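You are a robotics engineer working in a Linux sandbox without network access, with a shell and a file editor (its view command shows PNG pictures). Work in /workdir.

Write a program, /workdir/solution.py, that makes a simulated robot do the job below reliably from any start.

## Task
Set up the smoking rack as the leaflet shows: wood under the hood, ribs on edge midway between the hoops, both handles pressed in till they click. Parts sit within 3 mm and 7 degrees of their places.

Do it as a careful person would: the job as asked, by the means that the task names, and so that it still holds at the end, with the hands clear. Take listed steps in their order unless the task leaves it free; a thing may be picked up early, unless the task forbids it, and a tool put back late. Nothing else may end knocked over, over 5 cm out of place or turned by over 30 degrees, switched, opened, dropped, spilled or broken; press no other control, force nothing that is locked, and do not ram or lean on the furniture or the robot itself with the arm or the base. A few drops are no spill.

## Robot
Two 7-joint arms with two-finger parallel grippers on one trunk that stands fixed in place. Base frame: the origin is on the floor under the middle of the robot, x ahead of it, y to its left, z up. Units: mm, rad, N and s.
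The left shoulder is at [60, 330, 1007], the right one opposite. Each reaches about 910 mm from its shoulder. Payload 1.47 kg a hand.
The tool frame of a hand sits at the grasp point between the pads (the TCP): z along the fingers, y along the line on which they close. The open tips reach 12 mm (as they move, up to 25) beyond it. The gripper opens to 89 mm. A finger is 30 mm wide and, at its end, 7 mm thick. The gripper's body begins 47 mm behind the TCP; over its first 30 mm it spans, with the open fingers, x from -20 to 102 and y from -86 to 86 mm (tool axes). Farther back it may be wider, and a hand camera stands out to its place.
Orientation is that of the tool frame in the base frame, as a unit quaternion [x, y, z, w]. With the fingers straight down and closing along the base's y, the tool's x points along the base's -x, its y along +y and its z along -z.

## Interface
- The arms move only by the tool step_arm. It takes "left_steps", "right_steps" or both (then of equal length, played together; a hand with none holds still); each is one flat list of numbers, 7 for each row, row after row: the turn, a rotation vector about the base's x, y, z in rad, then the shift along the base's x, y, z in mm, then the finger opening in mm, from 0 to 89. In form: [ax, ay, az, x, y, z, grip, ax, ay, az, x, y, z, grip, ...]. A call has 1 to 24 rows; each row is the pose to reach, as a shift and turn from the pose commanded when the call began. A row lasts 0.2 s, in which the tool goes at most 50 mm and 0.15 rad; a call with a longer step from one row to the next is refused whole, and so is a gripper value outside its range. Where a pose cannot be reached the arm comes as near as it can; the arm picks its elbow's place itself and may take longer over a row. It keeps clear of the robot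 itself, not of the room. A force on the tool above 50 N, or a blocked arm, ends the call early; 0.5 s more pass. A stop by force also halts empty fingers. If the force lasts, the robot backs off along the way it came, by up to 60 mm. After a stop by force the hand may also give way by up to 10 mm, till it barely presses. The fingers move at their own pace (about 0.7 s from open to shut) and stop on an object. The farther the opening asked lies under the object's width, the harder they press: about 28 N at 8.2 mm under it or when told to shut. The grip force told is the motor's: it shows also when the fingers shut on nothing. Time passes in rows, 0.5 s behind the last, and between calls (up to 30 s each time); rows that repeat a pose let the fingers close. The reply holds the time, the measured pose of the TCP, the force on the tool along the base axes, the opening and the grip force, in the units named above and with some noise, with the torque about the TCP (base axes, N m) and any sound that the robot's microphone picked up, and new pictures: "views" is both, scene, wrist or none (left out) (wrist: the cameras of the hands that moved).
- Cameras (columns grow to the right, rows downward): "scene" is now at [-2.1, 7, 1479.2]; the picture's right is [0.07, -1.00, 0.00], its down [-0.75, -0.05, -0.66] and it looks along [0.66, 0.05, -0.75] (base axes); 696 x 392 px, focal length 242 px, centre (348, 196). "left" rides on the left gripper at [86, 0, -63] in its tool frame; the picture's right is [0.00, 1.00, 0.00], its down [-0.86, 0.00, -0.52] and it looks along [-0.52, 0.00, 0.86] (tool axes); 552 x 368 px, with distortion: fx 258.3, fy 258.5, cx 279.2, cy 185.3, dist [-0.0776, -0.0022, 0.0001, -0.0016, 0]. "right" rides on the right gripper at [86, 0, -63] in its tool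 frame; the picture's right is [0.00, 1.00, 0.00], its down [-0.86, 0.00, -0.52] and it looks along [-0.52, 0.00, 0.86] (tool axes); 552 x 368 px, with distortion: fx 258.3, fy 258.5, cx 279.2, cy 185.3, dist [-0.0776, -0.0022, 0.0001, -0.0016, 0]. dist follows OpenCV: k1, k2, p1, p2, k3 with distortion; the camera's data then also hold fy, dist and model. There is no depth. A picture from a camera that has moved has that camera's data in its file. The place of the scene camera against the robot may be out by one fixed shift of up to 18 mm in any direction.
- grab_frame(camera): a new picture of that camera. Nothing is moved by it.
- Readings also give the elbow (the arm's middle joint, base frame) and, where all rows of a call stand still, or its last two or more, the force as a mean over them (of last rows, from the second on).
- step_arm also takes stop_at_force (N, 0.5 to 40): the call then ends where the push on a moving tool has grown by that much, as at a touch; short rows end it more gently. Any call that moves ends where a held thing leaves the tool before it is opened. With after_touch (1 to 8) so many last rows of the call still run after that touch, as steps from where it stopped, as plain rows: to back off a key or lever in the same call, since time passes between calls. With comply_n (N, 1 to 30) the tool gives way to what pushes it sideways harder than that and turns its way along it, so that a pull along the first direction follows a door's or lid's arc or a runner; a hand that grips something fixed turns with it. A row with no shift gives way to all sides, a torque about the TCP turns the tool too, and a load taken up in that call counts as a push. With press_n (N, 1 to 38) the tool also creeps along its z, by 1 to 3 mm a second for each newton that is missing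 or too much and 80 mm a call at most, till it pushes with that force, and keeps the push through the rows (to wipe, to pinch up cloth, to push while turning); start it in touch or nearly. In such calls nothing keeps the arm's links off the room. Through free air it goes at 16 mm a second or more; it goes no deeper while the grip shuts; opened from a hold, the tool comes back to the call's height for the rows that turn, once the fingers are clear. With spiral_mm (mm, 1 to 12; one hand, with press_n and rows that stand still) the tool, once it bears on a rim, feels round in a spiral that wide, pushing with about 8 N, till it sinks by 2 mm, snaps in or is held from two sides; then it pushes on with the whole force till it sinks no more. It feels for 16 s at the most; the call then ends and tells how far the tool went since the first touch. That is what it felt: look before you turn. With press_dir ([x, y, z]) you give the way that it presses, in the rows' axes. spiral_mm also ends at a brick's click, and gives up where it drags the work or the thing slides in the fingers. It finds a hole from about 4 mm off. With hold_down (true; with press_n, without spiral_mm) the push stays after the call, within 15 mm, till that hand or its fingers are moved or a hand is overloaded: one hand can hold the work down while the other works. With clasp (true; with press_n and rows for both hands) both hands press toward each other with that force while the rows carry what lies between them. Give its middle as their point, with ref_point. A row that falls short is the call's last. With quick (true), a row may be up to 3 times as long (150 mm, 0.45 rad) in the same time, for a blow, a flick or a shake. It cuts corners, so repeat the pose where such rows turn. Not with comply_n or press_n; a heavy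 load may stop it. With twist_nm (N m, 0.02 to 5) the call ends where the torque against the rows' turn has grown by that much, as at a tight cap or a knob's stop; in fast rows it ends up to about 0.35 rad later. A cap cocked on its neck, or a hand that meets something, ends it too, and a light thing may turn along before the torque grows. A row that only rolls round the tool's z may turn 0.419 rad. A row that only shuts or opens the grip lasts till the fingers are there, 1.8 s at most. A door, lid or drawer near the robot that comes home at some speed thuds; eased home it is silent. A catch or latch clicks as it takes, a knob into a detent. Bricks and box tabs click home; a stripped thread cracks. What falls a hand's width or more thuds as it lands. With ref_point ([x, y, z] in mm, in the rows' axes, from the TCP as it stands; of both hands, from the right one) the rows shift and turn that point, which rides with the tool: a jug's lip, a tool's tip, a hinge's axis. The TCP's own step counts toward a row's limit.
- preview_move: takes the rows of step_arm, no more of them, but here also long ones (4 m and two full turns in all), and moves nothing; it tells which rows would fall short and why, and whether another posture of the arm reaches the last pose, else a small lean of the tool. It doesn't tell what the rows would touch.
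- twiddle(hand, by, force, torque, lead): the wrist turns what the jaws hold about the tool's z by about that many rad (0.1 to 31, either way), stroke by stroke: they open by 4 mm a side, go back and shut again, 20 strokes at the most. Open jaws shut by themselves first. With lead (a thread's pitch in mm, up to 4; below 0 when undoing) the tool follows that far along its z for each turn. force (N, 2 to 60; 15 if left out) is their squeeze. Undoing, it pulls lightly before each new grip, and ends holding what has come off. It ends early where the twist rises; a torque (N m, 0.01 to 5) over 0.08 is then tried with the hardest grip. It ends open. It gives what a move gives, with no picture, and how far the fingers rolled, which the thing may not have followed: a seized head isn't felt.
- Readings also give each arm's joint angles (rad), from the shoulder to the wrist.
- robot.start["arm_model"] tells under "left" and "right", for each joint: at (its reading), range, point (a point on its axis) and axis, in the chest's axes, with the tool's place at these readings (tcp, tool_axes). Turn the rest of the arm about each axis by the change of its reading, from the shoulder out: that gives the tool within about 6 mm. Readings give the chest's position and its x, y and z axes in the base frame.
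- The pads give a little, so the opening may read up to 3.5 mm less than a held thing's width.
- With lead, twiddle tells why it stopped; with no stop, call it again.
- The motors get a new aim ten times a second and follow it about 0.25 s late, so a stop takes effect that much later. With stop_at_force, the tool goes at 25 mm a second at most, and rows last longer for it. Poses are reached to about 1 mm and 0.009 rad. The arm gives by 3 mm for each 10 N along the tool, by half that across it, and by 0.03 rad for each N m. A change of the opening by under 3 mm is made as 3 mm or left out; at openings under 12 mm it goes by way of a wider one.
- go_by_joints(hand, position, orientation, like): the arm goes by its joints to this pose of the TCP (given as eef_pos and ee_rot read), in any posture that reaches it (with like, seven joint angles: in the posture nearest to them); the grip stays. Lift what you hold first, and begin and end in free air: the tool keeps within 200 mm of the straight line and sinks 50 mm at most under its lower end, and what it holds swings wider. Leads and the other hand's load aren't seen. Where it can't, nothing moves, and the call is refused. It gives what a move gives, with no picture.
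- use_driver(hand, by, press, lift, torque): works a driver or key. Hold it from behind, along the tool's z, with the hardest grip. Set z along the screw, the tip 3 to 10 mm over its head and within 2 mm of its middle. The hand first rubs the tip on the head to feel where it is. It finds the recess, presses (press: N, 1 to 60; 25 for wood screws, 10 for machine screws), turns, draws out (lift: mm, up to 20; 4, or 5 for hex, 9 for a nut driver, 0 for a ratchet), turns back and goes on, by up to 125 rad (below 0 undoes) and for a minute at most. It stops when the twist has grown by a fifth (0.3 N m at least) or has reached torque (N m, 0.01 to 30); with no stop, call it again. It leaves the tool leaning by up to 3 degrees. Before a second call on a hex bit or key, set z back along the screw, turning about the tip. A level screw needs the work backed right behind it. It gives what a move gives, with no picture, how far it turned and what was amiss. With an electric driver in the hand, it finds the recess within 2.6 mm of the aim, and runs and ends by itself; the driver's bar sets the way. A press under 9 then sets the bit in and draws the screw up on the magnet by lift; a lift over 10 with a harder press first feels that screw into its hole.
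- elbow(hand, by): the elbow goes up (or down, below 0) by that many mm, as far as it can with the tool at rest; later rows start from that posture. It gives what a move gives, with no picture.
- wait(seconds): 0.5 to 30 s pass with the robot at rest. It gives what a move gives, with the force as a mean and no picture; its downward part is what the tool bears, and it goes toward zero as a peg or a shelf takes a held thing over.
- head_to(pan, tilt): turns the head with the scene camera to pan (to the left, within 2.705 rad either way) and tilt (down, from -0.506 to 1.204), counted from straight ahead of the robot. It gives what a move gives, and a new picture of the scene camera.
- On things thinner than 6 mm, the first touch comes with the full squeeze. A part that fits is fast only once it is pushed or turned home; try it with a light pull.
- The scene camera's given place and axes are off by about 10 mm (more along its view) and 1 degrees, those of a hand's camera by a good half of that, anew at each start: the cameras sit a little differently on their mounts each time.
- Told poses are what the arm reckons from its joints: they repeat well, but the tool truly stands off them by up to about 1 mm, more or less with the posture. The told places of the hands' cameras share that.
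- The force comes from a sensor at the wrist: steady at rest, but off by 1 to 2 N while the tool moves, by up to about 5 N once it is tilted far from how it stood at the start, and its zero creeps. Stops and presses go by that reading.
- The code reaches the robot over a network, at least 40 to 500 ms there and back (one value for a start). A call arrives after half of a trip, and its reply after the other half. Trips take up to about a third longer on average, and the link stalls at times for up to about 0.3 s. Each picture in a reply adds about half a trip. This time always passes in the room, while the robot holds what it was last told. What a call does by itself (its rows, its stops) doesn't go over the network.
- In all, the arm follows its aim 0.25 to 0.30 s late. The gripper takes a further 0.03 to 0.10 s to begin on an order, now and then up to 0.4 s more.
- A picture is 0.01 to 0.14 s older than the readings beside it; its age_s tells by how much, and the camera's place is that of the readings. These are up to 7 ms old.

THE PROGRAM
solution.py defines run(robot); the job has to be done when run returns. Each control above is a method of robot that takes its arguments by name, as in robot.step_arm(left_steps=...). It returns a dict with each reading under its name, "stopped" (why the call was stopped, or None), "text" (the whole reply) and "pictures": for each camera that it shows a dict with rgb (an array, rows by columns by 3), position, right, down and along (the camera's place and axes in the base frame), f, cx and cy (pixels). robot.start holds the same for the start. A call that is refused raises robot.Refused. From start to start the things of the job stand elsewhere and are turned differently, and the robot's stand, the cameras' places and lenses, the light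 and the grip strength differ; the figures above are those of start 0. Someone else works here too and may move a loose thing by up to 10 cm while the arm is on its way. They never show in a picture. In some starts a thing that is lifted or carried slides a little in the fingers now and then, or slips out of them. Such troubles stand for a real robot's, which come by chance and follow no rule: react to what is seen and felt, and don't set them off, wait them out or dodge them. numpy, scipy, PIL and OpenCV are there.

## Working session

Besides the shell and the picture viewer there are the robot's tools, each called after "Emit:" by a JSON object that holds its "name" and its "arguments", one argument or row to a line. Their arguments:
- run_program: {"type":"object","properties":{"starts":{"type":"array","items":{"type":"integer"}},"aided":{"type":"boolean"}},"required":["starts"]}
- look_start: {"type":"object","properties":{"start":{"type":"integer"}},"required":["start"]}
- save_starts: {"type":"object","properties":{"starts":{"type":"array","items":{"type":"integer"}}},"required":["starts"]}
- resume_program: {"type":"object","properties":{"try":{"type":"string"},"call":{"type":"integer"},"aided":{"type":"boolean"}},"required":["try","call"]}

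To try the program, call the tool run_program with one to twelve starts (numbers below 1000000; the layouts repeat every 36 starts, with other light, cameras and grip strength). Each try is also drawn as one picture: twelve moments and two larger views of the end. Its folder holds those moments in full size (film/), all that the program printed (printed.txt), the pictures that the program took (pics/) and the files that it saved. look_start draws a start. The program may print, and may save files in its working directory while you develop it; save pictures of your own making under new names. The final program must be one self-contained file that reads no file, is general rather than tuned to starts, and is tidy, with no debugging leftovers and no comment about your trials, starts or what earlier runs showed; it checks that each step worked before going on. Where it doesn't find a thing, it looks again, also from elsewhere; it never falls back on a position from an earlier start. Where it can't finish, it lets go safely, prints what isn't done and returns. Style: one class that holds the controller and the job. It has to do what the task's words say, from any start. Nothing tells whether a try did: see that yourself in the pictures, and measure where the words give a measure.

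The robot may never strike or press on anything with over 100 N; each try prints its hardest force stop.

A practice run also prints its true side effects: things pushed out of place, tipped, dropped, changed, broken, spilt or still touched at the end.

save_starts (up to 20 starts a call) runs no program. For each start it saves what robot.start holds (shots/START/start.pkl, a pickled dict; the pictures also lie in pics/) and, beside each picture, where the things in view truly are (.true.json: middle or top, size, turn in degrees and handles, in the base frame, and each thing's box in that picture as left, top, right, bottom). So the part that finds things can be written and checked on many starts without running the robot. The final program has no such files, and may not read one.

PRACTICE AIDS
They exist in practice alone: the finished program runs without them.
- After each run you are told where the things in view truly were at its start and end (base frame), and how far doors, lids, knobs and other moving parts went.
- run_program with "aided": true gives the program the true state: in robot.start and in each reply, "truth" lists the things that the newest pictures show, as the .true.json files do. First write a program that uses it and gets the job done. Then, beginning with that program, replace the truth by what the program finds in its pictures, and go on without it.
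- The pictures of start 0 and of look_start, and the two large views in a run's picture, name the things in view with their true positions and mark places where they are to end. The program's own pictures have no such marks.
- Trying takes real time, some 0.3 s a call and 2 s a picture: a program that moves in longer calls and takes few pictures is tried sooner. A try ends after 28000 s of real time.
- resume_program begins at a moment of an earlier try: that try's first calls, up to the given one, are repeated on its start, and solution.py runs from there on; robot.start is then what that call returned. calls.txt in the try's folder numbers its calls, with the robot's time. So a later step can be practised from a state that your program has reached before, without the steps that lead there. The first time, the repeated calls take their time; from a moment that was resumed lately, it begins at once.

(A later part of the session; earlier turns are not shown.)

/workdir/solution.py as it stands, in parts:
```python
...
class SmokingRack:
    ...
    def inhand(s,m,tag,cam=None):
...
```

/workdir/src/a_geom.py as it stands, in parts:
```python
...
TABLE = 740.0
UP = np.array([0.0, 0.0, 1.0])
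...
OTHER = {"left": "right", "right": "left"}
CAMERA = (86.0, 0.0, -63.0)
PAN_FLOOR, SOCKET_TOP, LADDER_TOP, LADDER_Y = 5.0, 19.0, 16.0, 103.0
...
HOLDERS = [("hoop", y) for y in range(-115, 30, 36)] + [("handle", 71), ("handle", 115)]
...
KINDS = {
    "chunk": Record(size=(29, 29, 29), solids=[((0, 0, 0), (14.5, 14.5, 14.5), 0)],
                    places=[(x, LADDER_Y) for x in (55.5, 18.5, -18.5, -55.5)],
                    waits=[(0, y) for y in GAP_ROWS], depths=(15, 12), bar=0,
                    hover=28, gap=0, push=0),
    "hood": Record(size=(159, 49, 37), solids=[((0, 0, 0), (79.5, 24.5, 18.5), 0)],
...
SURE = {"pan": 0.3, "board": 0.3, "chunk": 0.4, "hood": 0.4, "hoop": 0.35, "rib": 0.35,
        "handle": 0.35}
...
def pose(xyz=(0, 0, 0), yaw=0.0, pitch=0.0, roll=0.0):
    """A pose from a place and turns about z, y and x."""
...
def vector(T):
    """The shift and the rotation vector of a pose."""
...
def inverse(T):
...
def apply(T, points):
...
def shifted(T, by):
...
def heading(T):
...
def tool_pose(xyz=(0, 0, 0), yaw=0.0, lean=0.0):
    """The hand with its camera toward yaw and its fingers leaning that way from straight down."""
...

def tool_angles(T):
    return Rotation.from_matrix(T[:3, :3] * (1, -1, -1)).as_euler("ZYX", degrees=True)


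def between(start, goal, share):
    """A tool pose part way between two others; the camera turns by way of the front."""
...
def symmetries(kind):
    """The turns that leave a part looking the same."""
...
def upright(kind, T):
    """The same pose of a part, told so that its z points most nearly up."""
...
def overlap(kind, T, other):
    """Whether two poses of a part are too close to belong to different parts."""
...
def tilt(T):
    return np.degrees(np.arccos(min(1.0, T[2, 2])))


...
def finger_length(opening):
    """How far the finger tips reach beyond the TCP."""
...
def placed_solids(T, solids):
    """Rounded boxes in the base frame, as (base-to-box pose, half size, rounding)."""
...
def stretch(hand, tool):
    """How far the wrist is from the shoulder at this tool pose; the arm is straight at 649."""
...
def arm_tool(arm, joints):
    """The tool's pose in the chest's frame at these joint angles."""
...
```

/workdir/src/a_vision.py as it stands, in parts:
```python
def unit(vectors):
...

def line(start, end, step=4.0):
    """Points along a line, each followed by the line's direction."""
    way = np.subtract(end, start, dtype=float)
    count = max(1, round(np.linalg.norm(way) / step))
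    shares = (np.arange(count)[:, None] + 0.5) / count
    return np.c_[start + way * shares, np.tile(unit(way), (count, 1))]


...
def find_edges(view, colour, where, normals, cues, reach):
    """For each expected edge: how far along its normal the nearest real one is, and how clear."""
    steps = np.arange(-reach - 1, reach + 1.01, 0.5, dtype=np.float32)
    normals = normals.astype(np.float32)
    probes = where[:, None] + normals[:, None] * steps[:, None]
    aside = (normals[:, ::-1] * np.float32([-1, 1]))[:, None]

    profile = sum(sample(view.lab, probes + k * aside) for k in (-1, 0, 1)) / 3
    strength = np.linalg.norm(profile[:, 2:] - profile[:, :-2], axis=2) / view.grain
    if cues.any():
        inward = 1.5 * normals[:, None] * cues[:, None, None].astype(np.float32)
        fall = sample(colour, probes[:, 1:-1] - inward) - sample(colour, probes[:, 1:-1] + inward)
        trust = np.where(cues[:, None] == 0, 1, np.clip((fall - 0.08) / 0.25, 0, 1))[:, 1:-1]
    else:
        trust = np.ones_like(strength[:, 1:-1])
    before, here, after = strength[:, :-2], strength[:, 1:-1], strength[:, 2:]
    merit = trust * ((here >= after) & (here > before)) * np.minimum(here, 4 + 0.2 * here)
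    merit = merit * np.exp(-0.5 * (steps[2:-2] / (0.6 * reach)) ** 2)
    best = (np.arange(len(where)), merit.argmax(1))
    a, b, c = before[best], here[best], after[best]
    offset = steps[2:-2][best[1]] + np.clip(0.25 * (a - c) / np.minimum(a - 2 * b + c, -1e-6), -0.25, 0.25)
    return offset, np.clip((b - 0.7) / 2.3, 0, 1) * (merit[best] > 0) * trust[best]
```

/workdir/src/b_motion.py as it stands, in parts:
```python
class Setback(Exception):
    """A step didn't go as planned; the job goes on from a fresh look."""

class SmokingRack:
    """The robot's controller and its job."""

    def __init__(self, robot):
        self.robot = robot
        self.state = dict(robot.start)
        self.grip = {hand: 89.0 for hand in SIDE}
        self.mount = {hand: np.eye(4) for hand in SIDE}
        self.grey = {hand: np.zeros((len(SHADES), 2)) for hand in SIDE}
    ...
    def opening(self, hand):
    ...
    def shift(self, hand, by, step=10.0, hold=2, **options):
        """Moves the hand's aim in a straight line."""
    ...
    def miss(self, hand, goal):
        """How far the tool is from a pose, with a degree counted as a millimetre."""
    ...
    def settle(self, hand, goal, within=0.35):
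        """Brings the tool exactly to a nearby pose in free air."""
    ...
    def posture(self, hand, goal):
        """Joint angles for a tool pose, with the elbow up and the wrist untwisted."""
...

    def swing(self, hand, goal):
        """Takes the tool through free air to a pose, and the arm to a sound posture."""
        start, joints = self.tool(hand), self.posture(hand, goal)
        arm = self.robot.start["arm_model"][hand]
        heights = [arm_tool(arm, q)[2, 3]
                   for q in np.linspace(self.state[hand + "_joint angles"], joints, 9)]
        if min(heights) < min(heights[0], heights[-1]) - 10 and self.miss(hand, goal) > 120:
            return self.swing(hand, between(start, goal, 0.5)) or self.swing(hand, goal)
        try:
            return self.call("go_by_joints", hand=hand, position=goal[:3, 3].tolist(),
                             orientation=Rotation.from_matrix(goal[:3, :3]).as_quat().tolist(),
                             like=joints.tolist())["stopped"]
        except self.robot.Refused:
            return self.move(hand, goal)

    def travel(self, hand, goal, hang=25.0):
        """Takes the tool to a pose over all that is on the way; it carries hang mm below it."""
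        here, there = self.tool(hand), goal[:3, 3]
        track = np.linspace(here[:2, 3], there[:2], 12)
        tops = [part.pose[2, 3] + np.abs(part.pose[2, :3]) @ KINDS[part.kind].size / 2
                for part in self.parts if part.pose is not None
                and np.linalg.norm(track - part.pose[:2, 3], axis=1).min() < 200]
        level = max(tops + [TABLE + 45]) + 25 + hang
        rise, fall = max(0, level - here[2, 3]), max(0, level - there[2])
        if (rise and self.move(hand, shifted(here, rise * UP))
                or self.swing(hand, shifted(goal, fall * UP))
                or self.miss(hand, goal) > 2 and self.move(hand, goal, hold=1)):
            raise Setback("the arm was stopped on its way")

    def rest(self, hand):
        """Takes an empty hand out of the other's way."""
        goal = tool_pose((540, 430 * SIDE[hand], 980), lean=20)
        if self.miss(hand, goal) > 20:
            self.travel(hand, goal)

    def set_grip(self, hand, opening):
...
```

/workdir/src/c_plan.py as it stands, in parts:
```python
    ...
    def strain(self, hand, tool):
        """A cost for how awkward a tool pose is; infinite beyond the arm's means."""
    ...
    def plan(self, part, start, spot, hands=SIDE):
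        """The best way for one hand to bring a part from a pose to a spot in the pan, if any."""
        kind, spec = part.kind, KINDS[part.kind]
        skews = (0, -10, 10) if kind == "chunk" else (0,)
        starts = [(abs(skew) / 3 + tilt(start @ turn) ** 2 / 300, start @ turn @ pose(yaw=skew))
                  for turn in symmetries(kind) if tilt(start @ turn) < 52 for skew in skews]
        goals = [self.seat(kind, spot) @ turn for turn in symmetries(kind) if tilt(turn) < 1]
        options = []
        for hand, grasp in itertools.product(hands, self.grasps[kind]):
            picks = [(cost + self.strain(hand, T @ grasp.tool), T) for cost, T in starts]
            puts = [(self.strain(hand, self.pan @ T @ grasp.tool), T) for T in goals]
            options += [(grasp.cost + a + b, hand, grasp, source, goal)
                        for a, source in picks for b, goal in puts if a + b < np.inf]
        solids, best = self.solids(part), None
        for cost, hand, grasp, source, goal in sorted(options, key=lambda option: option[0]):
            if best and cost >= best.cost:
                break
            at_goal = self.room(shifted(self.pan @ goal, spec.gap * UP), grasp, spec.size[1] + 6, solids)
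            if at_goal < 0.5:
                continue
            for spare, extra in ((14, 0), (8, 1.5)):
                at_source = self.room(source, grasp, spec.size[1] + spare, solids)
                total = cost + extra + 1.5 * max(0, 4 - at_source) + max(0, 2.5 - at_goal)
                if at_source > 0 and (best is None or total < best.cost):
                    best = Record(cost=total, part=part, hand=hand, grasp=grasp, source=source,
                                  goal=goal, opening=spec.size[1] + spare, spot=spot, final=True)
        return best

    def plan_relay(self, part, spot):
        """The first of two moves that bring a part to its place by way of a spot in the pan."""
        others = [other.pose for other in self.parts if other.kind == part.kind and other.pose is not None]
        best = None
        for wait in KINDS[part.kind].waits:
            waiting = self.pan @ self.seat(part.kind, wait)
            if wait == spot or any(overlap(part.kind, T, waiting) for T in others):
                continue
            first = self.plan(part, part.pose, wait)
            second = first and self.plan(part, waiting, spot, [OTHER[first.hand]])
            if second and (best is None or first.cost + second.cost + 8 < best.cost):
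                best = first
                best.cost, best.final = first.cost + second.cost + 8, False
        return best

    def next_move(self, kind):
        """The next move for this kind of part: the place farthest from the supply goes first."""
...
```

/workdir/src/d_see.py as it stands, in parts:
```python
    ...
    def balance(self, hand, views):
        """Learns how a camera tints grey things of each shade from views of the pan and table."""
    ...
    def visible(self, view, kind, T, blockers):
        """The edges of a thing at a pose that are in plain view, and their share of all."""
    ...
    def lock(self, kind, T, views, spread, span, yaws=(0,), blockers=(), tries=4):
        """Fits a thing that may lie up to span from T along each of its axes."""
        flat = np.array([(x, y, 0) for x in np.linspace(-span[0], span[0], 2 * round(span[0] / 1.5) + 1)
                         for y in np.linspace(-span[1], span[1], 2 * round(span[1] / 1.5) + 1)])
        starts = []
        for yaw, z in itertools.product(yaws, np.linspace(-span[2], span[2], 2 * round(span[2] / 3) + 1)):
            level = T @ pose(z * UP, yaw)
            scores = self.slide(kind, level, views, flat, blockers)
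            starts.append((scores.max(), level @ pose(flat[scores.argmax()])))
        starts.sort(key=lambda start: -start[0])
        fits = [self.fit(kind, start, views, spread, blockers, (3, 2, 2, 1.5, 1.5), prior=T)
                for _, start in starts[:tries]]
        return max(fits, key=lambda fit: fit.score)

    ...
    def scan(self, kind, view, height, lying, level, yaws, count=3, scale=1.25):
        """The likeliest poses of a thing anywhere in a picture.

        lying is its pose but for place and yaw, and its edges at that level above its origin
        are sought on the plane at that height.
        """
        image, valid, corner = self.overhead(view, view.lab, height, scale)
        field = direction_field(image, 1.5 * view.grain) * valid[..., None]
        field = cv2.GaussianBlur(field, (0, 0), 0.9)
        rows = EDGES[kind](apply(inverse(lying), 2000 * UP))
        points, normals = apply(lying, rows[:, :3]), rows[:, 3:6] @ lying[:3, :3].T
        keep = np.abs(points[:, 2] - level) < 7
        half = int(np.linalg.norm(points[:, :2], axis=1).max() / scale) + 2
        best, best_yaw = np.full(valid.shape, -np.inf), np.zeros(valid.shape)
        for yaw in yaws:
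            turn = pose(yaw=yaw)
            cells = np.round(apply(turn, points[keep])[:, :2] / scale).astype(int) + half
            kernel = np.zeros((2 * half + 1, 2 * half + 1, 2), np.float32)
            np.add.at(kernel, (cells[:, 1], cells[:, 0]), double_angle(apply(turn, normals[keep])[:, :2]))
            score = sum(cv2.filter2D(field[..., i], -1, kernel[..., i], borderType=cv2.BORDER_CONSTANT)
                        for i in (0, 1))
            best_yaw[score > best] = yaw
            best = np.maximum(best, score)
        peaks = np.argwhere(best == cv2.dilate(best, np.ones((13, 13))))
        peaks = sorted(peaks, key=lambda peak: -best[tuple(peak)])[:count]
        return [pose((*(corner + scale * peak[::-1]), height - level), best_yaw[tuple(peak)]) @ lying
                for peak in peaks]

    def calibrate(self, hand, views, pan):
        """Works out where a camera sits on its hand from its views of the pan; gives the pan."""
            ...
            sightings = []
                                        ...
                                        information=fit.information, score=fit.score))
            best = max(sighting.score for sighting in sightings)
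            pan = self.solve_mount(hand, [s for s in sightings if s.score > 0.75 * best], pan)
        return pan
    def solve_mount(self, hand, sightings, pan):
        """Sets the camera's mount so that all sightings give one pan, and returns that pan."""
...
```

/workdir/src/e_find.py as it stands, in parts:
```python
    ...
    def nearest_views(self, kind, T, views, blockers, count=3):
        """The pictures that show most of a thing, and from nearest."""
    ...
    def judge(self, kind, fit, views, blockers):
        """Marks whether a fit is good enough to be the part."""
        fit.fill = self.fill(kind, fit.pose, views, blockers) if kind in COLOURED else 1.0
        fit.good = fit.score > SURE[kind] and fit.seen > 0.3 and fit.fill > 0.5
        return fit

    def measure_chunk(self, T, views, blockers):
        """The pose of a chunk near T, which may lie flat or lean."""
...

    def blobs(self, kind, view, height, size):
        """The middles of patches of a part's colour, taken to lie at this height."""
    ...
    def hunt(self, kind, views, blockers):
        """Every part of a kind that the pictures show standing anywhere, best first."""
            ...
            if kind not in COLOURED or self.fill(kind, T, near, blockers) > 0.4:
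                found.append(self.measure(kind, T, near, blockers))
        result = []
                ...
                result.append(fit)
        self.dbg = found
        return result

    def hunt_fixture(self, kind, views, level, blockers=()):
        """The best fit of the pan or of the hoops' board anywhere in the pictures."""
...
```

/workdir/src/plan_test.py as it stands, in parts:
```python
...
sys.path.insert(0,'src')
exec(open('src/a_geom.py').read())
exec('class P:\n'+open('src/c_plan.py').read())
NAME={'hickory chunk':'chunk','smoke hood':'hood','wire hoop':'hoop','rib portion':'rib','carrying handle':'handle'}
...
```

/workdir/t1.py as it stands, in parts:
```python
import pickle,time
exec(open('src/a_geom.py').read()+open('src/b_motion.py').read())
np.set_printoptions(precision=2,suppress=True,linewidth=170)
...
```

```bash
cd /workdir; sed -i 's/np.degrees(np.arccos(min(1.0, T\[2, 2\])))/np.degrees(np.arccos(np.clip(T[2, 2], -1, 1)))/' src/a_geom.py
python3 - <<'EOF'
s=open('src/e_find.py').read()
a=s.index('    def measure_chunk');b=s.index('    def blobs')
s=s[:a]+'''    def seats(self, kind):
        """The poses in which a hoop or handle stands in sockets: on the board or in the pan."""
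        rise = 10 + KINDS[kind].size[2] / 2
        return ([self.board @ pose((0, y, rise)) for held, y in HOLDERS if held == kind]
                + [self.pan @ self.seat(kind, spot) for spot in KINDS[kind].places])

    def measure(self, kind, T, views, blockers):
        """The pose of a part near T. It counts as standing square unless it clearly leans."""
        def fitted(start, spread, reaches=(5, 3, 2, 1.5, 1.5)):
            return self.fit(kind, start, views, spread, blockers, reaches)

        level, loose = (9, 9, 9, 0.03, 0.03, 25), (9, 9, 9, 25, 25, 25)
        if kind == "chunk":
            square = best(fitted(pose(T[:3, 3], yaw), level, (7, 5, 3, 2, 1.5))
                          for yaw in range(0, 90, 18))
            starts = [T] + [pose(square.pose[:3, 3], heading(square.pose) + yaw, pitch)
                            for yaw in (-15, 15, 75, 105) for pitch in (-25, 25)]
        elif KINDS[kind].bar:
            seat = min(self.seats(kind), key=lambda seat: np.linalg.norm((seat - T)[:3, 3]))
            square = fitted(seat, (0.3, 0.3, 0.1, 0.3, 0.1, 0.1), (3, 2, 1.5))
            starts = [T] + [seat @ pose(z * UP, pitch=p) for z, p in ((5, 0), (11, 0), (7, 9), (7, -9))]
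            loose = (2, 2, 5, 5, 5, 2)
        else:
            span = (30, 6, 6) if kind == "hood" else (8, 6, 6)
            square = self.lock(kind, pose(T[:3, 3], heading(T)), views, level, span, (-2, 2), blockers)
            starts = [T, square.pose]
        leaning = best(fitted(start, loose) for start in starts)
        fit = leaning if leaning.score > square.score + 0.06 else square
        fit.pose = upright(kind, fit.pose)
        return self.judge(kind, fit, views, blockers)

'''+s[b:]
s=s.replace("fit.fill > 0.5","fit.fill > 0.4")
s=s.replace("        self.dbg = found\n","")
s=s.replace('''                found.append(self.measure(kind, T, near, blockers))''','''                found.append(self.measure(kind, T, near, blockers))''')
s=s.rstrip('\n')+'\n\n'
open('src/e_find.py','w').write(s)
s=open('src/a_vision.py').read()
s=s.replace('''def line(start''','''def best(fits):
    return max(fits, key=lambda fit: fit.score)


def line(start''',1)
s=s.replace("    best = (np.arange(len(where)), merit.argmax(1))\n    a, b, c = before[best], here[best], after[best]\n    offset = steps[2:-2][best[1]]","    peak = (np.arange(len(where)), merit.argmax(1))\n    a, b, c = before[peak], here[peak], after[peak]\n    offset = steps[2:-2][peak[1]]").replace("(merit[best] > 0) * trust[best]","(merit[peak] > 0) * trust[peak]")
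open('src/a_vision.py','w').write(s)
s=open('src/d_see.py').read()
s=s.replace('''        fits = [self.fit(kind, start, views, spread, blockers, (3, 2, 2, 1.5, 1.5), prior=T)
                for _, start in starts[:tries]]
        return max(fits, key=lambda fit: fit.score)''','''        return best(self.fit(kind, start, views, spread, blockers, (3, 2, 2, 1.5, 1.5), prior=T)
                    for _, start in starts[:tries])''')
s=s.replace("best, best_yaw = np.full","top, top_yaw = np.full").replace("best_yaw[score > best] = yaw\n            best = np.maximum(best, score)","top_yaw[score > top] = yaw\n            top = np.maximum(top, score)").replace("np.argwhere(best == cv2.dilate(best,","np.argwhere(top == cv2.dilate(top,").replace("-best[tuple(peak)]","-top[tuple(peak)]").replace("best_yaw[tuple(peak)]","top_yaw[tuple(peak)]")
s=s.replace('''            best = max(sighting.score for sighting in sightings)
            pan = self.solve_mount(hand, [s for s in sightings if s.score > 0.75 * best], pan)''','''            clear = [s for s in sightings if s.score > 0.75 * best(sightings).score]
            pan = self.solve_mount(hand, clear, pan)''')
s=s.rstrip('\n')+'\n\n'
open('src/d_see.py','w').write(s)
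s=open('src/c_plan.py').read()
s=s.replace("solids, best = self","solids, choice = self").replace("if best and cost >= best.cost","if choice and cost >= choice.cost").replace("(best is None or total < best.cost)","(choice is None or total < choice.cost)").replace("""best = Record(cost=total, part=part, hand=hand, grasp=grasp, source=source,
                                  goal""","""choice = Record(cost=total, part=part, hand=hand, grasp=grasp, source=source,
                                    goal""").replace("return best","return choice").replace("        best = None\n","        choice = None\n").replace("(best is None or first.cost + second.cost + 8 < best.cost)","(choice is None or first.cost + second.cost + 8 < choice.cost)").replace("best = first","choice = first").replace("best.cost, best.final","choice.cost, choice.final")
open('src/c_plan.py','w').write(s)
EOF
cat > src/f_track.py <<'EOF'
    # ---- Keeping track of the things ----

    def look(self, hand, target, yaw=0.0, lean=31.0, height=125.0):
        """A picture of a place, taken with the TCP at this height over the table."""
        goal = tool_pose(yaw=yaw, lean=lean)
        eye, sight = apply(goal, CAMERA), goal[:3, :3] @ (-0.34, 0, 0.94)
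        goal[:3, 3] = target - eye + sight * (TABLE + height + eye[2] - target[2]) / sight[2]
        inward = unit(np.array([60, 330 * SIDE[hand], goal[2, 3]]) - goal[:3, 3])
        while stretch(hand, goal) > 625:
            goal = shifted(goal, 10 * inward)
        self.rest(OTHER[hand])
        self.travel(hand, goal)
        if self.grip[hand] < 89:
            self.set_grip(hand, 89)
        return self.snap(hand)

    def sweep(self, hand, yaw=0.0):
        """Pictures of a hand's half of the table."""
        return [self.look(hand, np.array([x, y * SIDE[hand], TABLE]), yaw, height=220)
                for x, y in ((660, 470), (800, 470), (800, 220), (660, 220), (740, 20))]

    def inspect(self, hand, T, yaw):
        """Two close pictures of a part, one from either side."""
        aside = 65 * unit(T[:3, 1] * (1, 1, 0))
        return [self.look(hand, T[:3, 3] + side * aside, yaw) for side in (1, -1)]

    def find_fixture(self, kind, views):
        """The pose of the pan or the board; looks from other sides while it isn't found."""
        level, others = {"pan": SOCKET_TOP, "board": 24}[kind], iter((25, -25))
        while (fit := self.hunt_fixture(kind, views, level)).score < SURE[kind] + 0.08:
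            if (yaw := next(others, None)) is None:
                raise GiveUp(f"the {kind} isn't to be found")
            views = self.sweep("left", yaw) + self.sweep("right", yaw)
        return fit.pose

    def survey(self):
        """Finds the pan, gauges both cameras on it, and finds the board and the parts."""
        for hand in SIDE:
            self.go(hand, rest_pose(hand))
        views = self.sweep("left") + self.sweep("right")
        self.pan = self.find_fixture("pan", views)
        for hand in ("right", "left"):
            target = self.pan[:3, 3] + (0, 50 * SIDE[hand], 15)
            ahead = 0.6 * np.degrees(np.arctan2(target[1] - 330 * SIDE[hand], target[0] - 60))
            close = [self.look(hand, target, ahead + yaw, lean)
                     for yaw, lean in ((0, 31), (55, 25), (0, 50), (-55, 25), (0, 8))]
            self.balance(hand, close)
            close += self.nearest_views("pan", self.pan, [v for v in views if v.hand == hand], [], 2)
            self.pan = self.calibrate(hand, close, self.pan)
            views += close[:5:2]
        self.board = self.find_fixture("board", views[:10])
        self.board = self.lock("board", self.board, self.nearest_views("board", self.board, views, []),
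                               (9, 9, 9, 0.1, 0.1, 3), (4, 4, 6)).pose
        for kind in ("handle", "hoop", "rib", "hood", "chunk"):
            self.claim(kind, views)

    def claim(self, kind, views):
        """Looks in these pictures for the parts of a kind whose whereabouts aren't known."""
        lost = [part for part in self.parts if part.kind == kind and part.pose is None]
        known = [part.pose for part in self.parts if part.kind == kind and part.pose is not None]
        if not lost:
            return
        blockers = self.blockers(None)
        if KINDS[kind].bar:
            fits = [self.measure(kind, T, self.nearest_views(kind, T, views, blockers), blockers)
                    for T in self.seats(kind) if not any(overlap(kind, T, other) for other in known)]
            fits = sorted((fit for fit in fits if fit.good), key=lambda fit: -fit.score)
        else:
            fits = self.hunt(kind, views, blockers)
        for part, fit in zip(lost, (fit for fit in fits
                                    if not any(overlap(kind, fit.pose, other) for other in known))):
            part.pose = fit.pose

    def search(self, kind):
        """Looks for lost parts: round where they last were, then all over the table."""
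        def lost():
            return [part for part in self.parts if part.kind == kind and part.pose is None]

        for last in [part.last for part in lost() if part.last is not None]:
            hand = "left" if last[1] > 0 else "right"
            self.claim(kind, [self.look(hand, np.array([last[0], last[1] + aside, TABLE]), height=170)
                              for aside in (-70, 70)])
        for yaw, hand in itertools.product((0, 25, -25), SIDE):
            if lost():
                self.claim(kind, self.sweep(hand, yaw))
        if lost():
            raise GiveUp(f"a {kind} isn't to be found")

    def refit(self, kind, views, blockers=()):
        """Measures the pan or the board anew; what stands in it goes along."""
        old, blockers = getattr(self, kind), self.blockers(None) + list(blockers)
        fit = self.lock(kind, old, views, (2, 2, 0.5, 0.1, 0.1, 1), (3, 3, 0), (0,), blockers, 1)
        if fit.seen < 0.2:
            return
        if fit.score < SURE[kind]:
            fit = self.hunt_fixture(kind, views, {"pan": SOCKET_TOP, "board": 24}[kind])
            if fit.score < SURE[kind] + 0.08:
                return
        setattr(self, kind, fit.pose)
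        for part in self.parts:
            if part.pose is not None and (np.abs(apply(inverse(old), part.pose[:3, 3])) < (80, 155, 99)).all():
                part.pose = fit.pose @ inverse(old) @ part.pose

    def locate(self, part, views):
        """Measures a part anew; it's lost if it isn't about where it was."""
        fit = self.measure(part.kind, part.pose, views, self.blockers(part))
        part.last, part.pose = part.pose[:3, 3], fit.pose if fit.good else None
        if part.place and not (fit.good and self.sits(part, part.place)):
            part.place = None

    def sits(self, part, spot):
        """Whether a part stands well within the job's bounds at a spot in the pan."""
        off = inverse(self.pan @ self.seat(part.kind, spot)) @ part.pose
        turn = min(np.linalg.norm(vector(off @ S)[3:]) for S in symmetries(part.kind))
        return np.linalg.norm(off[:3, 3] * (1, 1, 0.6)) < 2.4 and turn < 5.5

    def still_there(self, part, view):
        """Whether a picture from close above shows a part where it's thought to be."""
        kind, blockers = part.kind, self.blockers(part)
        along = 0.5 if KINDS[kind].bar else 6
        fit = self.lock(kind, part.pose, [view], (along, 6, 0.5, 0.5, 0.5, 6),
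                        (30 if kind == "hood" else along, 5, 0), (0,), blockers, 1)
        return (fit.score > SURE[kind] - 0.1 and self.judge(kind, fit, [view], blockers).fill > 0.4
                and np.abs(vector(inverse(part.pose) @ fit.pose)).max() < 3.5)

    def in_hand(self, move, view):
        """The pose in the tool's frame of the part that it holds."""
        kind, T = move.part.kind, view.tool @ inverse(move.grasp.tool)
        if KINDS[kind].bar:
            fit = self.fit(kind, T, [view], (0.2, 0.6, 0.2, 2, 0.1, 0.6))
        else:
            pitches = (0, -20, 20) if kind == "chunk" else (0,)
            fit = best(self.fit(kind, T @ pose(-slid * UP, pitch=pitch), [view], (6, 0.6, 6, 0.5, 12, 0.5),
                                (), (7, 5, 3, 2, 2), prior=T) for slid in (0, 6) for pitch in pitches)
        return inverse(view.tool) @ (fit.pose if fit.score > SURE[kind] - 0.1 else T)

EOF
cat > src/g_job.py <<'EOF'
    # ---- The job ----

    def holds(self, hand):
        """Whether there's something between the fingers."""
        return self.opening(hand) > self.grip[hand] + 3

    def pick(self, move):
        """Takes hold of a part, watching it on the way in, and lifts it clear."""
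        hand, part, grasp = move.hand, move.part, move.grasp
        tool, away = move.source @ grasp.tool, move.source[:3, :3] @ grasp.away
        self.set_grip(hand, move.opening)
        self.travel(hand, shifted(tool, 50 * away))
        for standoff in (grasp.depth + 8, 0):
            goal = shifted(tool, standoff * away)
            if self.move(hand, goal, step=8, hold=2, stop_at_force=5):
                raise Setback("the fingers met something on the way in")
            self.settle(hand, goal, 0.6)
            if part.tries < 3 and not self.still_there(part, self.snap(hand)):
                raise Setback("it isn't where it was seen")
        width = KINDS[part.kind].size[1]
        self.set_grip(hand, width - 10)
        if not -3 < self.opening(hand) - width < 1.5:
            self.set_grip(hand, move.opening)
            raise Setback("the fingers didn't close on it squarely")
        part.last, part.pose = part.pose[:3, 3], None
        self.shift(hand, 25 * UP, step=6)
        if not self.holds(hand):
            raise Setback("it slipped out")

    def feel_down(self, hand, aim, spec):
        """Lowers the tool from over its aim until it touches; gives the height that's left."""
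        self.settle(hand, shifted(aim, spec.hover * UP))
        self.shift(hand, (spec.gap - spec.hover) * UP, step=4, stop_at_force=5)
        if not self.holds(hand):
            raise Setback("it slipped out")
        return self.tool(hand)[2, 3] - aim[2, 3] - spec.gap

    def insert(self, move, goal, held):
        """Lowers the held part to a pose, feeling for the way in, and pushes it home."""
        hand, spec = move.hand, KINDS[move.part.kind]
        aims = [goal @ pose((x, y, 0)) @ inverse(held)
                for x, y in ((0, 0), (2, 0), (-2, 0), (0, 1.8), (0, -1.8), (4, 0), (-4, 0))]
        heights = []
        for aim in aims:
            heights.append(self.feel_down(hand, aim, spec))
            if heights[-1] < (12 if spec.push else 5):
                break
        else:
            aim = aims[np.argmin(heights)]
            self.feel_down(hand, aim, spec)
        if spec.push and (spec.bar < 5 or min(heights) > 4):
            self.press(hand, spec.push)
            self.press(hand, 1)
        if self.tool(hand)[2, 3] - aim[2, 3] - spec.gap > max(7, max(heights) - 7):
            self.shift(hand, 20 * UP)
            raise Setback("it doesn't go in")

    def put(self, move, goal):
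        """Carries the held part to a pose, which may be given in the pan's frame, and lets go."""
        hand, part, grasp, spec = move.hand, move.part, move.grasp, KINDS[move.part.kind]
        self.travel(hand, shifted(goal() @ grasp.tool, spec.hover * UP),
                    hang=grasp.tool[2, 3] + spec.size[2] / 2 + 10)
        if not self.holds(hand):
            raise Setback("it slipped out")
        view = self.snap(hand)
        held = self.in_hand(move, view)
        self.refit("pan", [view], placed_solids(view.tool @ held, spec.solids))
        sunk = np.clip(-(grasp.tool @ held)[2, 3], 0, spec.gap)
        self.insert(move, shifted(goal(), -sunk * UP), held)
        self.set_grip(hand, max(14, spec.size[1] + 6))
        part.pose = goal()
        self.shift(hand, 45 * part.pose[:3, :3] @ grasp.away)

    def latch(self, part):
        """Presses a handle down with the shut finger tips, harder and harder, until it clicks."""
        tip = pose((12, 0, -finger_length(0)))
        ways = [(hand, part.pose @ pose(44 * UP) @ tool_pose(yaw=yaw, lean=lean) @ tip, lean)
                for hand in SIDE for yaw in (0, 180) for lean in (8, 18, 28, 38, 48)]
        hand, top, _ = min(ways, key=lambda way: self.strain(*way[:2]) + way[2] / 15)
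        self.rest(OTHER[hand])
        self.travel(hand, shifted(top, 40 * UP))
        self.set_grip(hand, 0)
        self.settle(hand, shifted(top, 15 * UP))
        self.shift(hand, -17 * UP, step=4, stop_at_force=4)
        self.sounds.clear()
        for force in (10, 16, 22, 28, 33, 38):
            self.press(hand, force)
            if self.sounds:
                break
        self.press(hand, 1)
        self.shift(hand, 40 * UP)
        if "snap" not in self.sounds[-1:]:
            part.place = None
            raise Setback("it didn't click")

    def bring(self, kind):
        """Takes one part to its place, or to where the other hand can reach it."""
        self.search(kind)
        move = self.next_move(kind)
        if move is None:
            raise GiveUp(f"no hand can get at a {kind}")
        hand, part, final = move.hand, move.part, move.final
        part.tries += 1
        views = self.inspect(hand, move.source, heading(move.source @ move.grasp.tool))
        for fixture in ("pan", "board"):
            self.refit(fixture, views)
        self.locate(part, views)
        self.claim(kind, views)
        move = part.pose is not None and self.plan(part, part.pose, move.spot, [hand])
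        if not move:
            raise Setback("it has been moved")
        self.pick(move)
        try:
            self.put(move, lambda: self.pan @ move.goal)
        except Setback:
            part.last = self.tool(hand)[:3, 3]
            if self.holds(hand):
                self.put(move, lambda: move.source)
            raise
        if final:
            part.place = move.spot
            self.check(hand, part, heading(self.tool(hand)))
            if part.place is None:
                raise Setback("it isn't in its place")
            if kind == "handle":
                self.latch(part)

    def check(self, hand, part, yaw):
        """Looks whether a part, and those of its kind beside it, are in their places."""
        views = self.inspect(hand, part.pose, yaw)
        self.refit("pan", views)
        for other in self.parts:
            if other.kind == part.kind and other.place and (other is part or all(
                    self.visible(view, other.kind, other.pose, self.blockers(other))[1] > 0.8
                    for view in views)):
                self.locate(other, views)

    def withdraw(self):
        """Puts down what the hands still hold and lifts them clear of the things."""
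        for hand in SIDE:
            if self.holds(hand):
                self.shift(hand, (TABLE + 10 - self.tool(hand)[2, 3]) * UP, step=20, stop_at_force=5)
                self.set_grip(hand, self.opening(hand) + 8)
            self.move(hand, shifted(self.tool(hand), max(0, TABLE + 125 - self.tool(hand)[2, 3]) * UP), 15)

    def do_step(self, kind):
        """Sets all parts of a kind in their places, trying again after setbacks."""
        mine = [part for part in self.parts if part.kind == kind]
        for _ in range(2 * len(mine) + 8):
            try:
                self.bring(kind)
            except (Setback, self.robot.Refused) as setback:
                print(f"{kind}: {setback}; looking again")
                self.withdraw()
            if all(part.place for part in mine):
                return
        raise GiveUp(f"a {kind} won't go into its place")

    def run(self):
        try:
            self.survey()
            for kind in KINDS:
                self.do_step(kind)
            print("The rack is set up.")
        except (GiveUp, Setback, self.robot.Refused) as trouble:
            undone = sorted({part.kind + "s" for part in self.parts if not part.place})
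            print(f"Stopped, as {trouble}. Not done: {', '.join(undone)}.")
            self.withdraw()
        for hand in SIDE:
            self.rest(hand)


def run(robot):
    SmokingRack(robot).run()
EOF
python3 - <<'EOF'
s=open('src/b_motion.py').read()
s=s.replace('''class SmokingRack:''','''class GiveUp(Exception):
    """The job can't be finished."""


class SmokingRack:''')
a=s.index('    def swing');b=s.index('    def travel')
s=s[:a]+'''    def go(self, hand, goal):
        """Takes the arm by its joints to a sound posture for a tool pose."""
        try:
            return self.call("go_by_joints", hand=hand, position=goal[:3, 3].tolist(),
                             orientation=Rotation.from_matrix(goal[:3, :3]).as_quat().tolist(),
                             like=self.posture(hand, goal).tolist())["stopped"]
        except self.robot.Refused:
            return self.move(hand, goal)

    def swing(self, hand, goal):
        """Goes by the joints, in stages where the tool would sag on the way."""
        arm = self.robot.start["arm_model"][hand]
        way = np.linspace(self.state[hand + "_joint angles"], self.posture(hand, goal), 9)
        heights = [arm_tool(arm, joints)[2, 3] for joints in way]
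        if min(heights) < min(heights[0], heights[-1]) - 10 and self.miss(hand, goal) > 120:
            return self.swing(hand, between(self.tool(hand), goal, 0.5)) or self.swing(hand, goal)
        return self.go(hand, goal)

'''+s[b:]
s=s.replace('''        goal = tool_pose((540, 430 * SIDE[hand], 980), lean=20)
        if self.miss(hand, goal) > 20:
            self.travel(hand, goal)''','''        if self.miss(hand, rest_pose(hand)) > 20:
            self.travel(hand, rest_pose(hand))''')
open('src/b_motion.py','w').write(s)
s=open('src/a_geom.py').read()
s=s.replace('''def tool_angles(T):''','''def rest_pose(hand):
    return tool_pose((540, 430 * SIDE[hand], 980), lean=20)


def tool_angles(T):''')
open('src/a_geom.py','w').write(s)
EOF
cat > src/z_dev.py <<'EOF'


import pickle,sys,time,builtins,traceback
np.set_printoptions(precision=1,suppress=True,linewidth=200)
NAME={'hickory chunk':'chunk','smoke hood':'hood','wire hoop':'hoop','rib portion':'rib','carrying handle':'handle','smoking pan':'pan'}
_f=open('notes.txt','w')
def note(*a): builtins.print(*a,file=_f,flush=True)
def print(*a): builtins.print(*a);note('!!',*a)
class Dev(SmokingRack):
    log=[];n=0;mv=None;tr=[];prev=[]
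    def call(s,control,**k):
        s.n+=1;r=super().call(control,**k)
        if r.get('heard') or (r.get('stopped') and 'stop_at_force' not in k) or 'left the tool' in str(r.get('stopped')): note('   [%d]'%s.n,sys._getframe(2).f_code.co_name,sys._getframe(3).f_code.co_name,r.get('heard'),r.get('stopped'))
        return r
    def err(s,kind,T):
        c=[t for t in s.tr if t.kind==kind]
        if T is None or not c: return '-'
        t=min(c,key=lambda t:np.linalg.norm((t.pose-T)[:3,3]));per=90 if kind=='chunk' else 180
        d=apply(inverse(t.pose),T[:3,3])
        if np.abs(d).max()>40: return '- far'
        return '%s y%.0f t%.0f/%d'%(d,(heading(T)-heading(t.pose)+per/2)%per-per/2,tilt(T),t.tilt)
    def snap(s,hand):
        v=super().snap(hand);p=dict(s.state['pictures'][hand]);del p['rgb']
        st=[f.name for f in traceback.extract_stack()[-7:-1] if f.name not in('<listcomp>','run','do_step','<module>')]
        s.tr=[Record(kind=NAME[t['name']],pose=pose(t['centre'],t['yaw']+90),tilt=t['tilt']) for t in s.state.get('truth') or [] if t['name'] in NAME]
        for t in s.tr:
            if t.kind=='pan': t.pose[2,3]=740
        p.update(n=s.n,hand=hand,tag='.'.join(st[-3:]),tool=v.tool,open=s.opening(hand),truth=s.state.get('truth'),mount=dict(s.mount),grey=s.grey,pan=s.pan,board=s.board,
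                 parts=[(q.kind,q.pose,q.place) for q in s.parts],move=s.mv and (s.parts.index(s.mv.part),s.mv.grasp.tool))
        s.log.append(p);v.n=s.n
        if st[-1]!='put':
            for t in s.tr:
                own=[q.pose for q in s.parts if q.kind==t.kind and q.pose is not None] if t.kind!='pan' else [s.pan]*(s.pan is not None and s.board is not None)
                if own and len(own)==(1 if t.kind=='pan' else len(KINDS[t.kind].places)) and min(np.linalg.norm((T-t.pose)[:3,3]) for T in own)>6:
                    key=(t.kind,tuple(t.pose[:3,3]))
                    if key not in s.prev: s.prev.append(key);note('   [%d] SURPRISE'%s.n,p['tag'],t.kind,t.pose[:3,3],'tilt',t.tilt,'by %.0f'%min(np.linalg.norm((T-t.pose)[:3,3]) for T in own),'target' ,s.mv and s.mv.part.kind)
        return v
    def measure(s,kind,T,views,b):
        s.f=super().measure(kind,T,views,b);return s.f
    def locate(s,part,views):
        super().locate(part,views);f=s.f
        off=apply(inverse(s.pan@s.seat(part.kind,s.mv.spot)),f.pose[:3,3]) if sys._getframe(1).f_code.co_name=='check' and part is s.mv.part else ''
        note('  locate[%d]'%views[0].n,sys._getframe(1).f_code.co_name,part.kind,'%.2f %.1f %.2f'%(f.score,f.seen,f.fill),s.err(part.kind,f.pose),off,'' if f.good else 'BAD')
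    def lock(s,*a,**k):
        s.l=super().lock(*a,**k);return s.l
    def still_there(s,part,v):
        r=super().still_there(part,v);note('  still[%d]'%v.n,part.kind,'%.2f'%s.l.score,vector(inverse(part.pose)@s.l.pose),'' if r else 'ALARM');return r
    def refit(s,kind,views,b=()):
        old=getattr(s,kind);super().refit(kind,views,b)
        if s.l.seen>.2: note('  refit[%d]'%views[0].n,sys._getframe(1).f_code.co_name,kind,'%.2f %.1f'%(s.l.score,s.l.seen),vector(inverse(old)@getattr(s,kind))[[0,1,2,5]],s.err(kind,s.pan) if kind=='pan' else '')
    def in_hand(s,m,v):
        h=super().in_hand(m,v);note('  inhand[%d]'%v.n,m.part.kind,vector(m.grasp.tool@h),'err',s.err(m.part.kind,v.tool@h),'nominal',s.err(m.part.kind,v.tool@inverse(m.grasp.tool)));return h
    def pick(s,m):
        s.mv=m;note(' PICK[%d]'%s.n,m.part.kind,m.hand,'lean',m.grasp.lean,'roll',m.grasp.roll,'cost %.1f'%m.cost,m.source[:3,3],'->',m.spot);super().pick(m)
    def feel_down(s,h,aim,spec):
        r=super().feel_down(h,aim,spec);s.aim=aim;note('  feel[%d] %.1f'%(s.n,r),s.force(h));return r
    def press(s,h,f):
        r=super().press(h,f);note('  press[%d]'%s.n,f,(s.tool(h)-s.aim)[:3,3],s.force(h),r or '');return r
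    def claim(s,kind,views):
        lost=[q for q in s.parts if q.kind==kind and q.pose is None];t0=time.time();super().claim(kind,views)
        tr=s.tr;s.tr=[Record(kind=NAME[t['name']],pose=pose(t['centre'],t['yaw']+90),tilt=t['tilt']) for p in s.log[-len(views)-6:] for t in p['truth'] or [] if t['name'] in NAME and p['n'] in [v.n for v in views]]
        if lost: note(' claim[%d]'%views[0].n,kind,'%.0fs'%(time.time()-t0),[s.err(kind,q.pose) if q.pose is not None else None for q in lost])
        s.tr=tr
    def survey(s):
        super().survey();note('survey',s.err('pan',s.pan),[vector(m) for m in s.mount.values()])
def run(robot):
    s=Dev(robot)
    try: s.run()
    except Exception: print(traceback.format_exc())
    note('END t',s.state['t'],'calls',s.n,'pics',len(s.log));pickle.dump(s.log,open('log.pkl','wb'))
EOF
cat > mk.sh <<'EOF'
cd /workdir; cat src/a_geom.py src/a_vision.py src/a_edges.py src/b_motion.py src/c_plan.py src/d_see.py src/e_find.py src/f_track.py src/g_job.py > clean.py
if [ "$1" = final ]; then cp clean.py solution.py; else cat clean.py src/z_dev.py > solution.py; fi
python3 -m py_compile solution.py && wc -l solution.py
EOF
tail -c 200 src/a_edges.py | cat -A | tail -2; echo >> src/a_edges.py; echo >> src/a_edges.py; sh mk.sh; python3 -m pyflakes clean.py 2>&1 | head; python3 --version
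```

```text
EDGES = {"pan": pan_edges, "board": board_edges, "chunk": chunk_edges, "hood": hood_edges,$
         "hoop": hoop_edges, "rib": rib_edges, "handle": handle_edges}$
1364 solution.py
python3.13: No module named pyflakes
Python 3.13.15
```

Emit:
{"name": "run_program", "arguments": {
  "starts": [73],
  "aided": true
}}

```text
start 73: the program ran to its end; ended at 138 s after 60 calls; force stops 0; side effects: none; picture: runs/013_start73/film.png
truly, at the start (base frame, mm): smoking pan middle [706.0, -5.0, 749.0], turned -90.0 degrees; hickory chunk middle [547.0, -99.0, 754.0], turned 147.0 degrees; hickory chunk middle [572.0, -267.0, 764.0], turned -136.0 degrees; hickory chunk middle [578.0, -384.0, 764.0], turned -84.0 degrees; hickory chunk middle [617.0, -491.0, 754.0], turned -173.0 degrees; smoke hood middle [589.0, 292.0, 768.0], turned -1.0 degrees; wire hoop middle [708.0, 187.0, 775.0], turned -91.0 degrees; wire hoop middle [709.0, 223.0, 775.0], turned -91.0 degrees; wire hoop middle [709.0, 259.0, 775.0], turned -91.0 degrees; wire hoop middle [710.0, 295.0, 775.0], turned -91.0 degrees; wire hoop middle [710.0, 331.0, 775.0], turned -91.0 degrees; rib portion middle [733.0, -203.0, 779.0], turned -89.0 degrees; rib portion middle [698.0, -298.0, 779.0], turned -91.0 degrees; rib portion middle [697.0, -360.0, 779.0], turned -93.0 degrees; rib portion middle [696.0, -422.0, 779.0], turned -95.0 degrees; carrying handle middle [711.0, 373.0, 794.0], turned -91.0 degrees
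truly, at the end (base frame, mm): smoking pan middle [706.0, -5.0, 749.0], turned -90.0 degrees; hickory chunk middle [544.0, -13.0, 754.0], turned 141.0 degrees; hickory chunk middle [572.0, -267.0, 764.0], turned -136.0 degrees; hickory chunk middle [578.0, -384.0, 764.0], turned -84.0 degrees; hickory chunk middle [617.0, -491.0, 754.0], turned -173.0 degrees; smoke hood middle [589.0, 292.0, 768.0], turned -1.0 degrees; rib portion middle [733.0, -203.0, 779.0], turned -89.0 degrees; rib portion middle [698.0, -298.0, 779.0], turned -91.0 degrees; rib portion middle [697.0, -360.0, 779.0], turned -93.0 degrees; rib portion middle [696.0, -422.0, 779.0], turned -95.0 degrees; carrying handle middle [711.0, 373.0, 794.0], turned -91.0 degrees; carrying handle middle [711.0, 417.0, 794.0], turned -91.0 degrees; rib board middle [657.0, -328.0, 745.0], turned -91.0 degrees; hoop board middle [664.0, 302.0, 752.0], turned -91.0 degrees; smoking leaflet middle [979.0, -3.0, 873.0], turned -98.0 degrees
Traceback (most recent call last):
  File "solution.py", line 1362, in run
    try: s.run()
         ~~~~~^^
  File "solution.py", line 1283, in run
    self.do_step(kind)
    ~~~~~~~~~~~~^^^^^^
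  File "solution.py", line 1271, in do_step
    self.bring(kind)
    ~~~~~~~~~~^^^^^^
  File "solution.py", line 1232, in bring
    self.pick(move)
    ~~~~~~~~~^^^^^^
  File "solution.py", line 1348, in pick
    s.mv=m;note(' PICK[%d]'%s.n,m.part.kind,m.hand,'lean',m.grasp.lean,'roll',m.grasp.roll,'cost %.1f'%m.cost,m.source[:3,3],'->',m.spot);super().pick(m)
                                                                                                                                          ~~~~~~~~~~~~^^^
  File "solution.py", line 1138, in pick
    if part.tries < 3 and not self.still_there(part, self.snap(hand)):
                                                     ~~~~~~~~~^^^^^^
  File "solution.py", line 1323, in snap
    parts=[(q.kind,q.pose,q.place) for q in s.parts],move=s.mv and (s.parts.index(s.mv.part),s.mv.grasp.tool))
                                                                    ~~~~~~~~~~~~~^^^^^^^^^^^
ValueError: The truth value of an array with more than one element is ambiguous. Use a.any() or a.all()
```

```bash
cd /workdir; sed -i 's/s.parts.index(s.mv.part)/[q is s.mv.part for q in s.parts].index(True)/' src/z_dev.py; sh mk.sh; cat runs/013_start73/notes.txt | head -20
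```

```text
1364 solution.py
 claim[4] handle 1s ['[0.2 0.8 0.9] y0 t0/0', '- far']
 claim[4] hoop 1s ['[ 0.6  0.6 -1.5] y1 t1/0', '[ 0.9  0.8 -0.8] y0 t2/0', '[ 1.1  0.7 -0.9] y0 t2/0', '[1.9 2.  9.7] y0 t10/0', '[0.8 0.3 1.1] y0 t0/0']
 claim[4] rib 12s ['[ 0.3 -0.1  0.6] y0 t0/0', '[-0.2 -0.2  0.7] y0 t0/0', '[ 0.5 -0.2  0.7] y0 t0/0', '[-0.1 -0.5  0.8] y0 t0/0']
 claim[4] hood 23s ['[ 1.3 -1.3  0.8] y0 t0/0']
 claim[4] chunk 2s ['[0.2 0.1 0.2] y0 t0/90', '[ 0.7 -0.4  0. ] y-1 t0/0', '[0.  0.2 0.3] y0 t0/0', '[ 0.2  0.6 -0. ] y0 t0/0']
survey [ 0.9 -0.1  1.1] y0 t0/0 [array([ 3.1, -1.3, -7.6, -0.4,  0.8,  0.3]), array([  3.5,   4.4, -12.6,  -0.5,  -1. ,   0.3])]
   [50] SURPRISE bring.inspect.look hoop [709. 259. 775.] tilt 0 by 10 target None
  refit[50] bring pan 0.66 1.0 [ 0.1 -0.4  0.1  0. ] [ 0.9 -0.5  1.2] y0 t0/0
  locate[50] bring chunk 0.77 2.0 0.98 [-1.   1.5 -0.1] y-0 t3/0  
 PICK[52] chunk left lean 18 roll 0 cost 0.9 [548.8 -99.  753.9] -> (55.5, 103.0)
!! Traceback (most recent call last):
  File "solution.py", line 1362, in run
    try: s.run()
         ~~~~~^^
  File "solution.py", line 1283, in run
    self.do_step(kind)
    ~~~~~~~~~~~~^^^^^^
  File "solution.py", line 1271, in do_step
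    self.bring(kind)
    ~~~~~~~~~~^^^^^^
```

Emit:
{"name": "run_program", "arguments": {
  "starts": [73],
  "aided": true
}}

```text
start 73: the program ran to its end; ended at 1030 s after 651 calls; force stops 0; side effects: none; picture: runs/014_start73/film.png
truly, at the start (base frame, mm): smoking pan middle [706.0, -5.0, 749.0], turned -90.0 degrees; hickory chunk middle [547.0, -99.0, 754.0], turned 147.0 degrees; hickory chunk middle [572.0, -267.0, 764.0], turned -136.0 degrees; hickory chunk middle [578.0, -384.0, 764.0], turned -84.0 degrees; hickory chunk middle [617.0, -491.0, 754.0], turned -173.0 degrees; smoke hood middle [589.0, 292.0, 768.0], turned -1.0 degrees; wire hoop middle [708.0, 187.0, 775.0], turned -91.0 degrees; wire hoop middle [709.0, 223.0, 775.0], turned -91.0 degrees; wire hoop middle [709.0, 259.0, 775.0], turned -91.0 degrees; wire hoop middle [710.0, 295.0, 775.0], turned -91.0 degrees; wire hoop middle [710.0, 331.0, 775.0], turned -91.0 degrees; rib portion middle [733.0, -203.0, 779.0], turned -89.0 degrees; rib portion middle [698.0, -298.0, 779.0], turned -91.0 degrees; rib portion middle [697.0, -360.0, 779.0], turned -93.0 degrees; rib portion middle [696.0, -422.0, 779.0], turned -95.0 degrees; carrying handle middle [711.0, 373.0, 794.0], turned -91.0 degrees
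truly, at the end (base frame, mm): smoking pan middle [706.0, -5.0, 749.0], turned -90.0 degrees; smoke hood middle [704.0, 99.0, 763.0], turned -90.0 degrees; wire hoop middle [706.0, -75.0, 770.0], turned -90.0 degrees; wire hoop middle [707.0, -119.0, 770.0], turned -90.0 degrees; wire hoop middle [706.0, 13.0, 770.0], turned -89.0 degrees; wire hoop middle [706.0, -32.0, 770.0], turned -89.0 degrees; wire hoop middle [706.0, 57.0, 770.0], turned -89.0 degrees; rib portion middle [708.0, -9.0, 774.0], turned -90.0 degrees; rib portion middle [707.0, 35.0, 774.0], turned -89.0 degrees; rib portion middle [707.0, -53.0, 774.0], turned -89.0 degrees; rib portion middle [706.0, -95.0, 774.0], turned -89.0 degrees; carrying handle middle [705.0, 141.0, 789.0], turned -90.0 degrees; carrying handle middle [707.0, -151.0, 789.0], turned -90.0 degrees; rib board middle [657.0, -328.0, 745.0], turned -91.0 degrees; hoop board middle [664.0, 302.0, 752.0], turned -91.0 degrees
The rack is set up.
```

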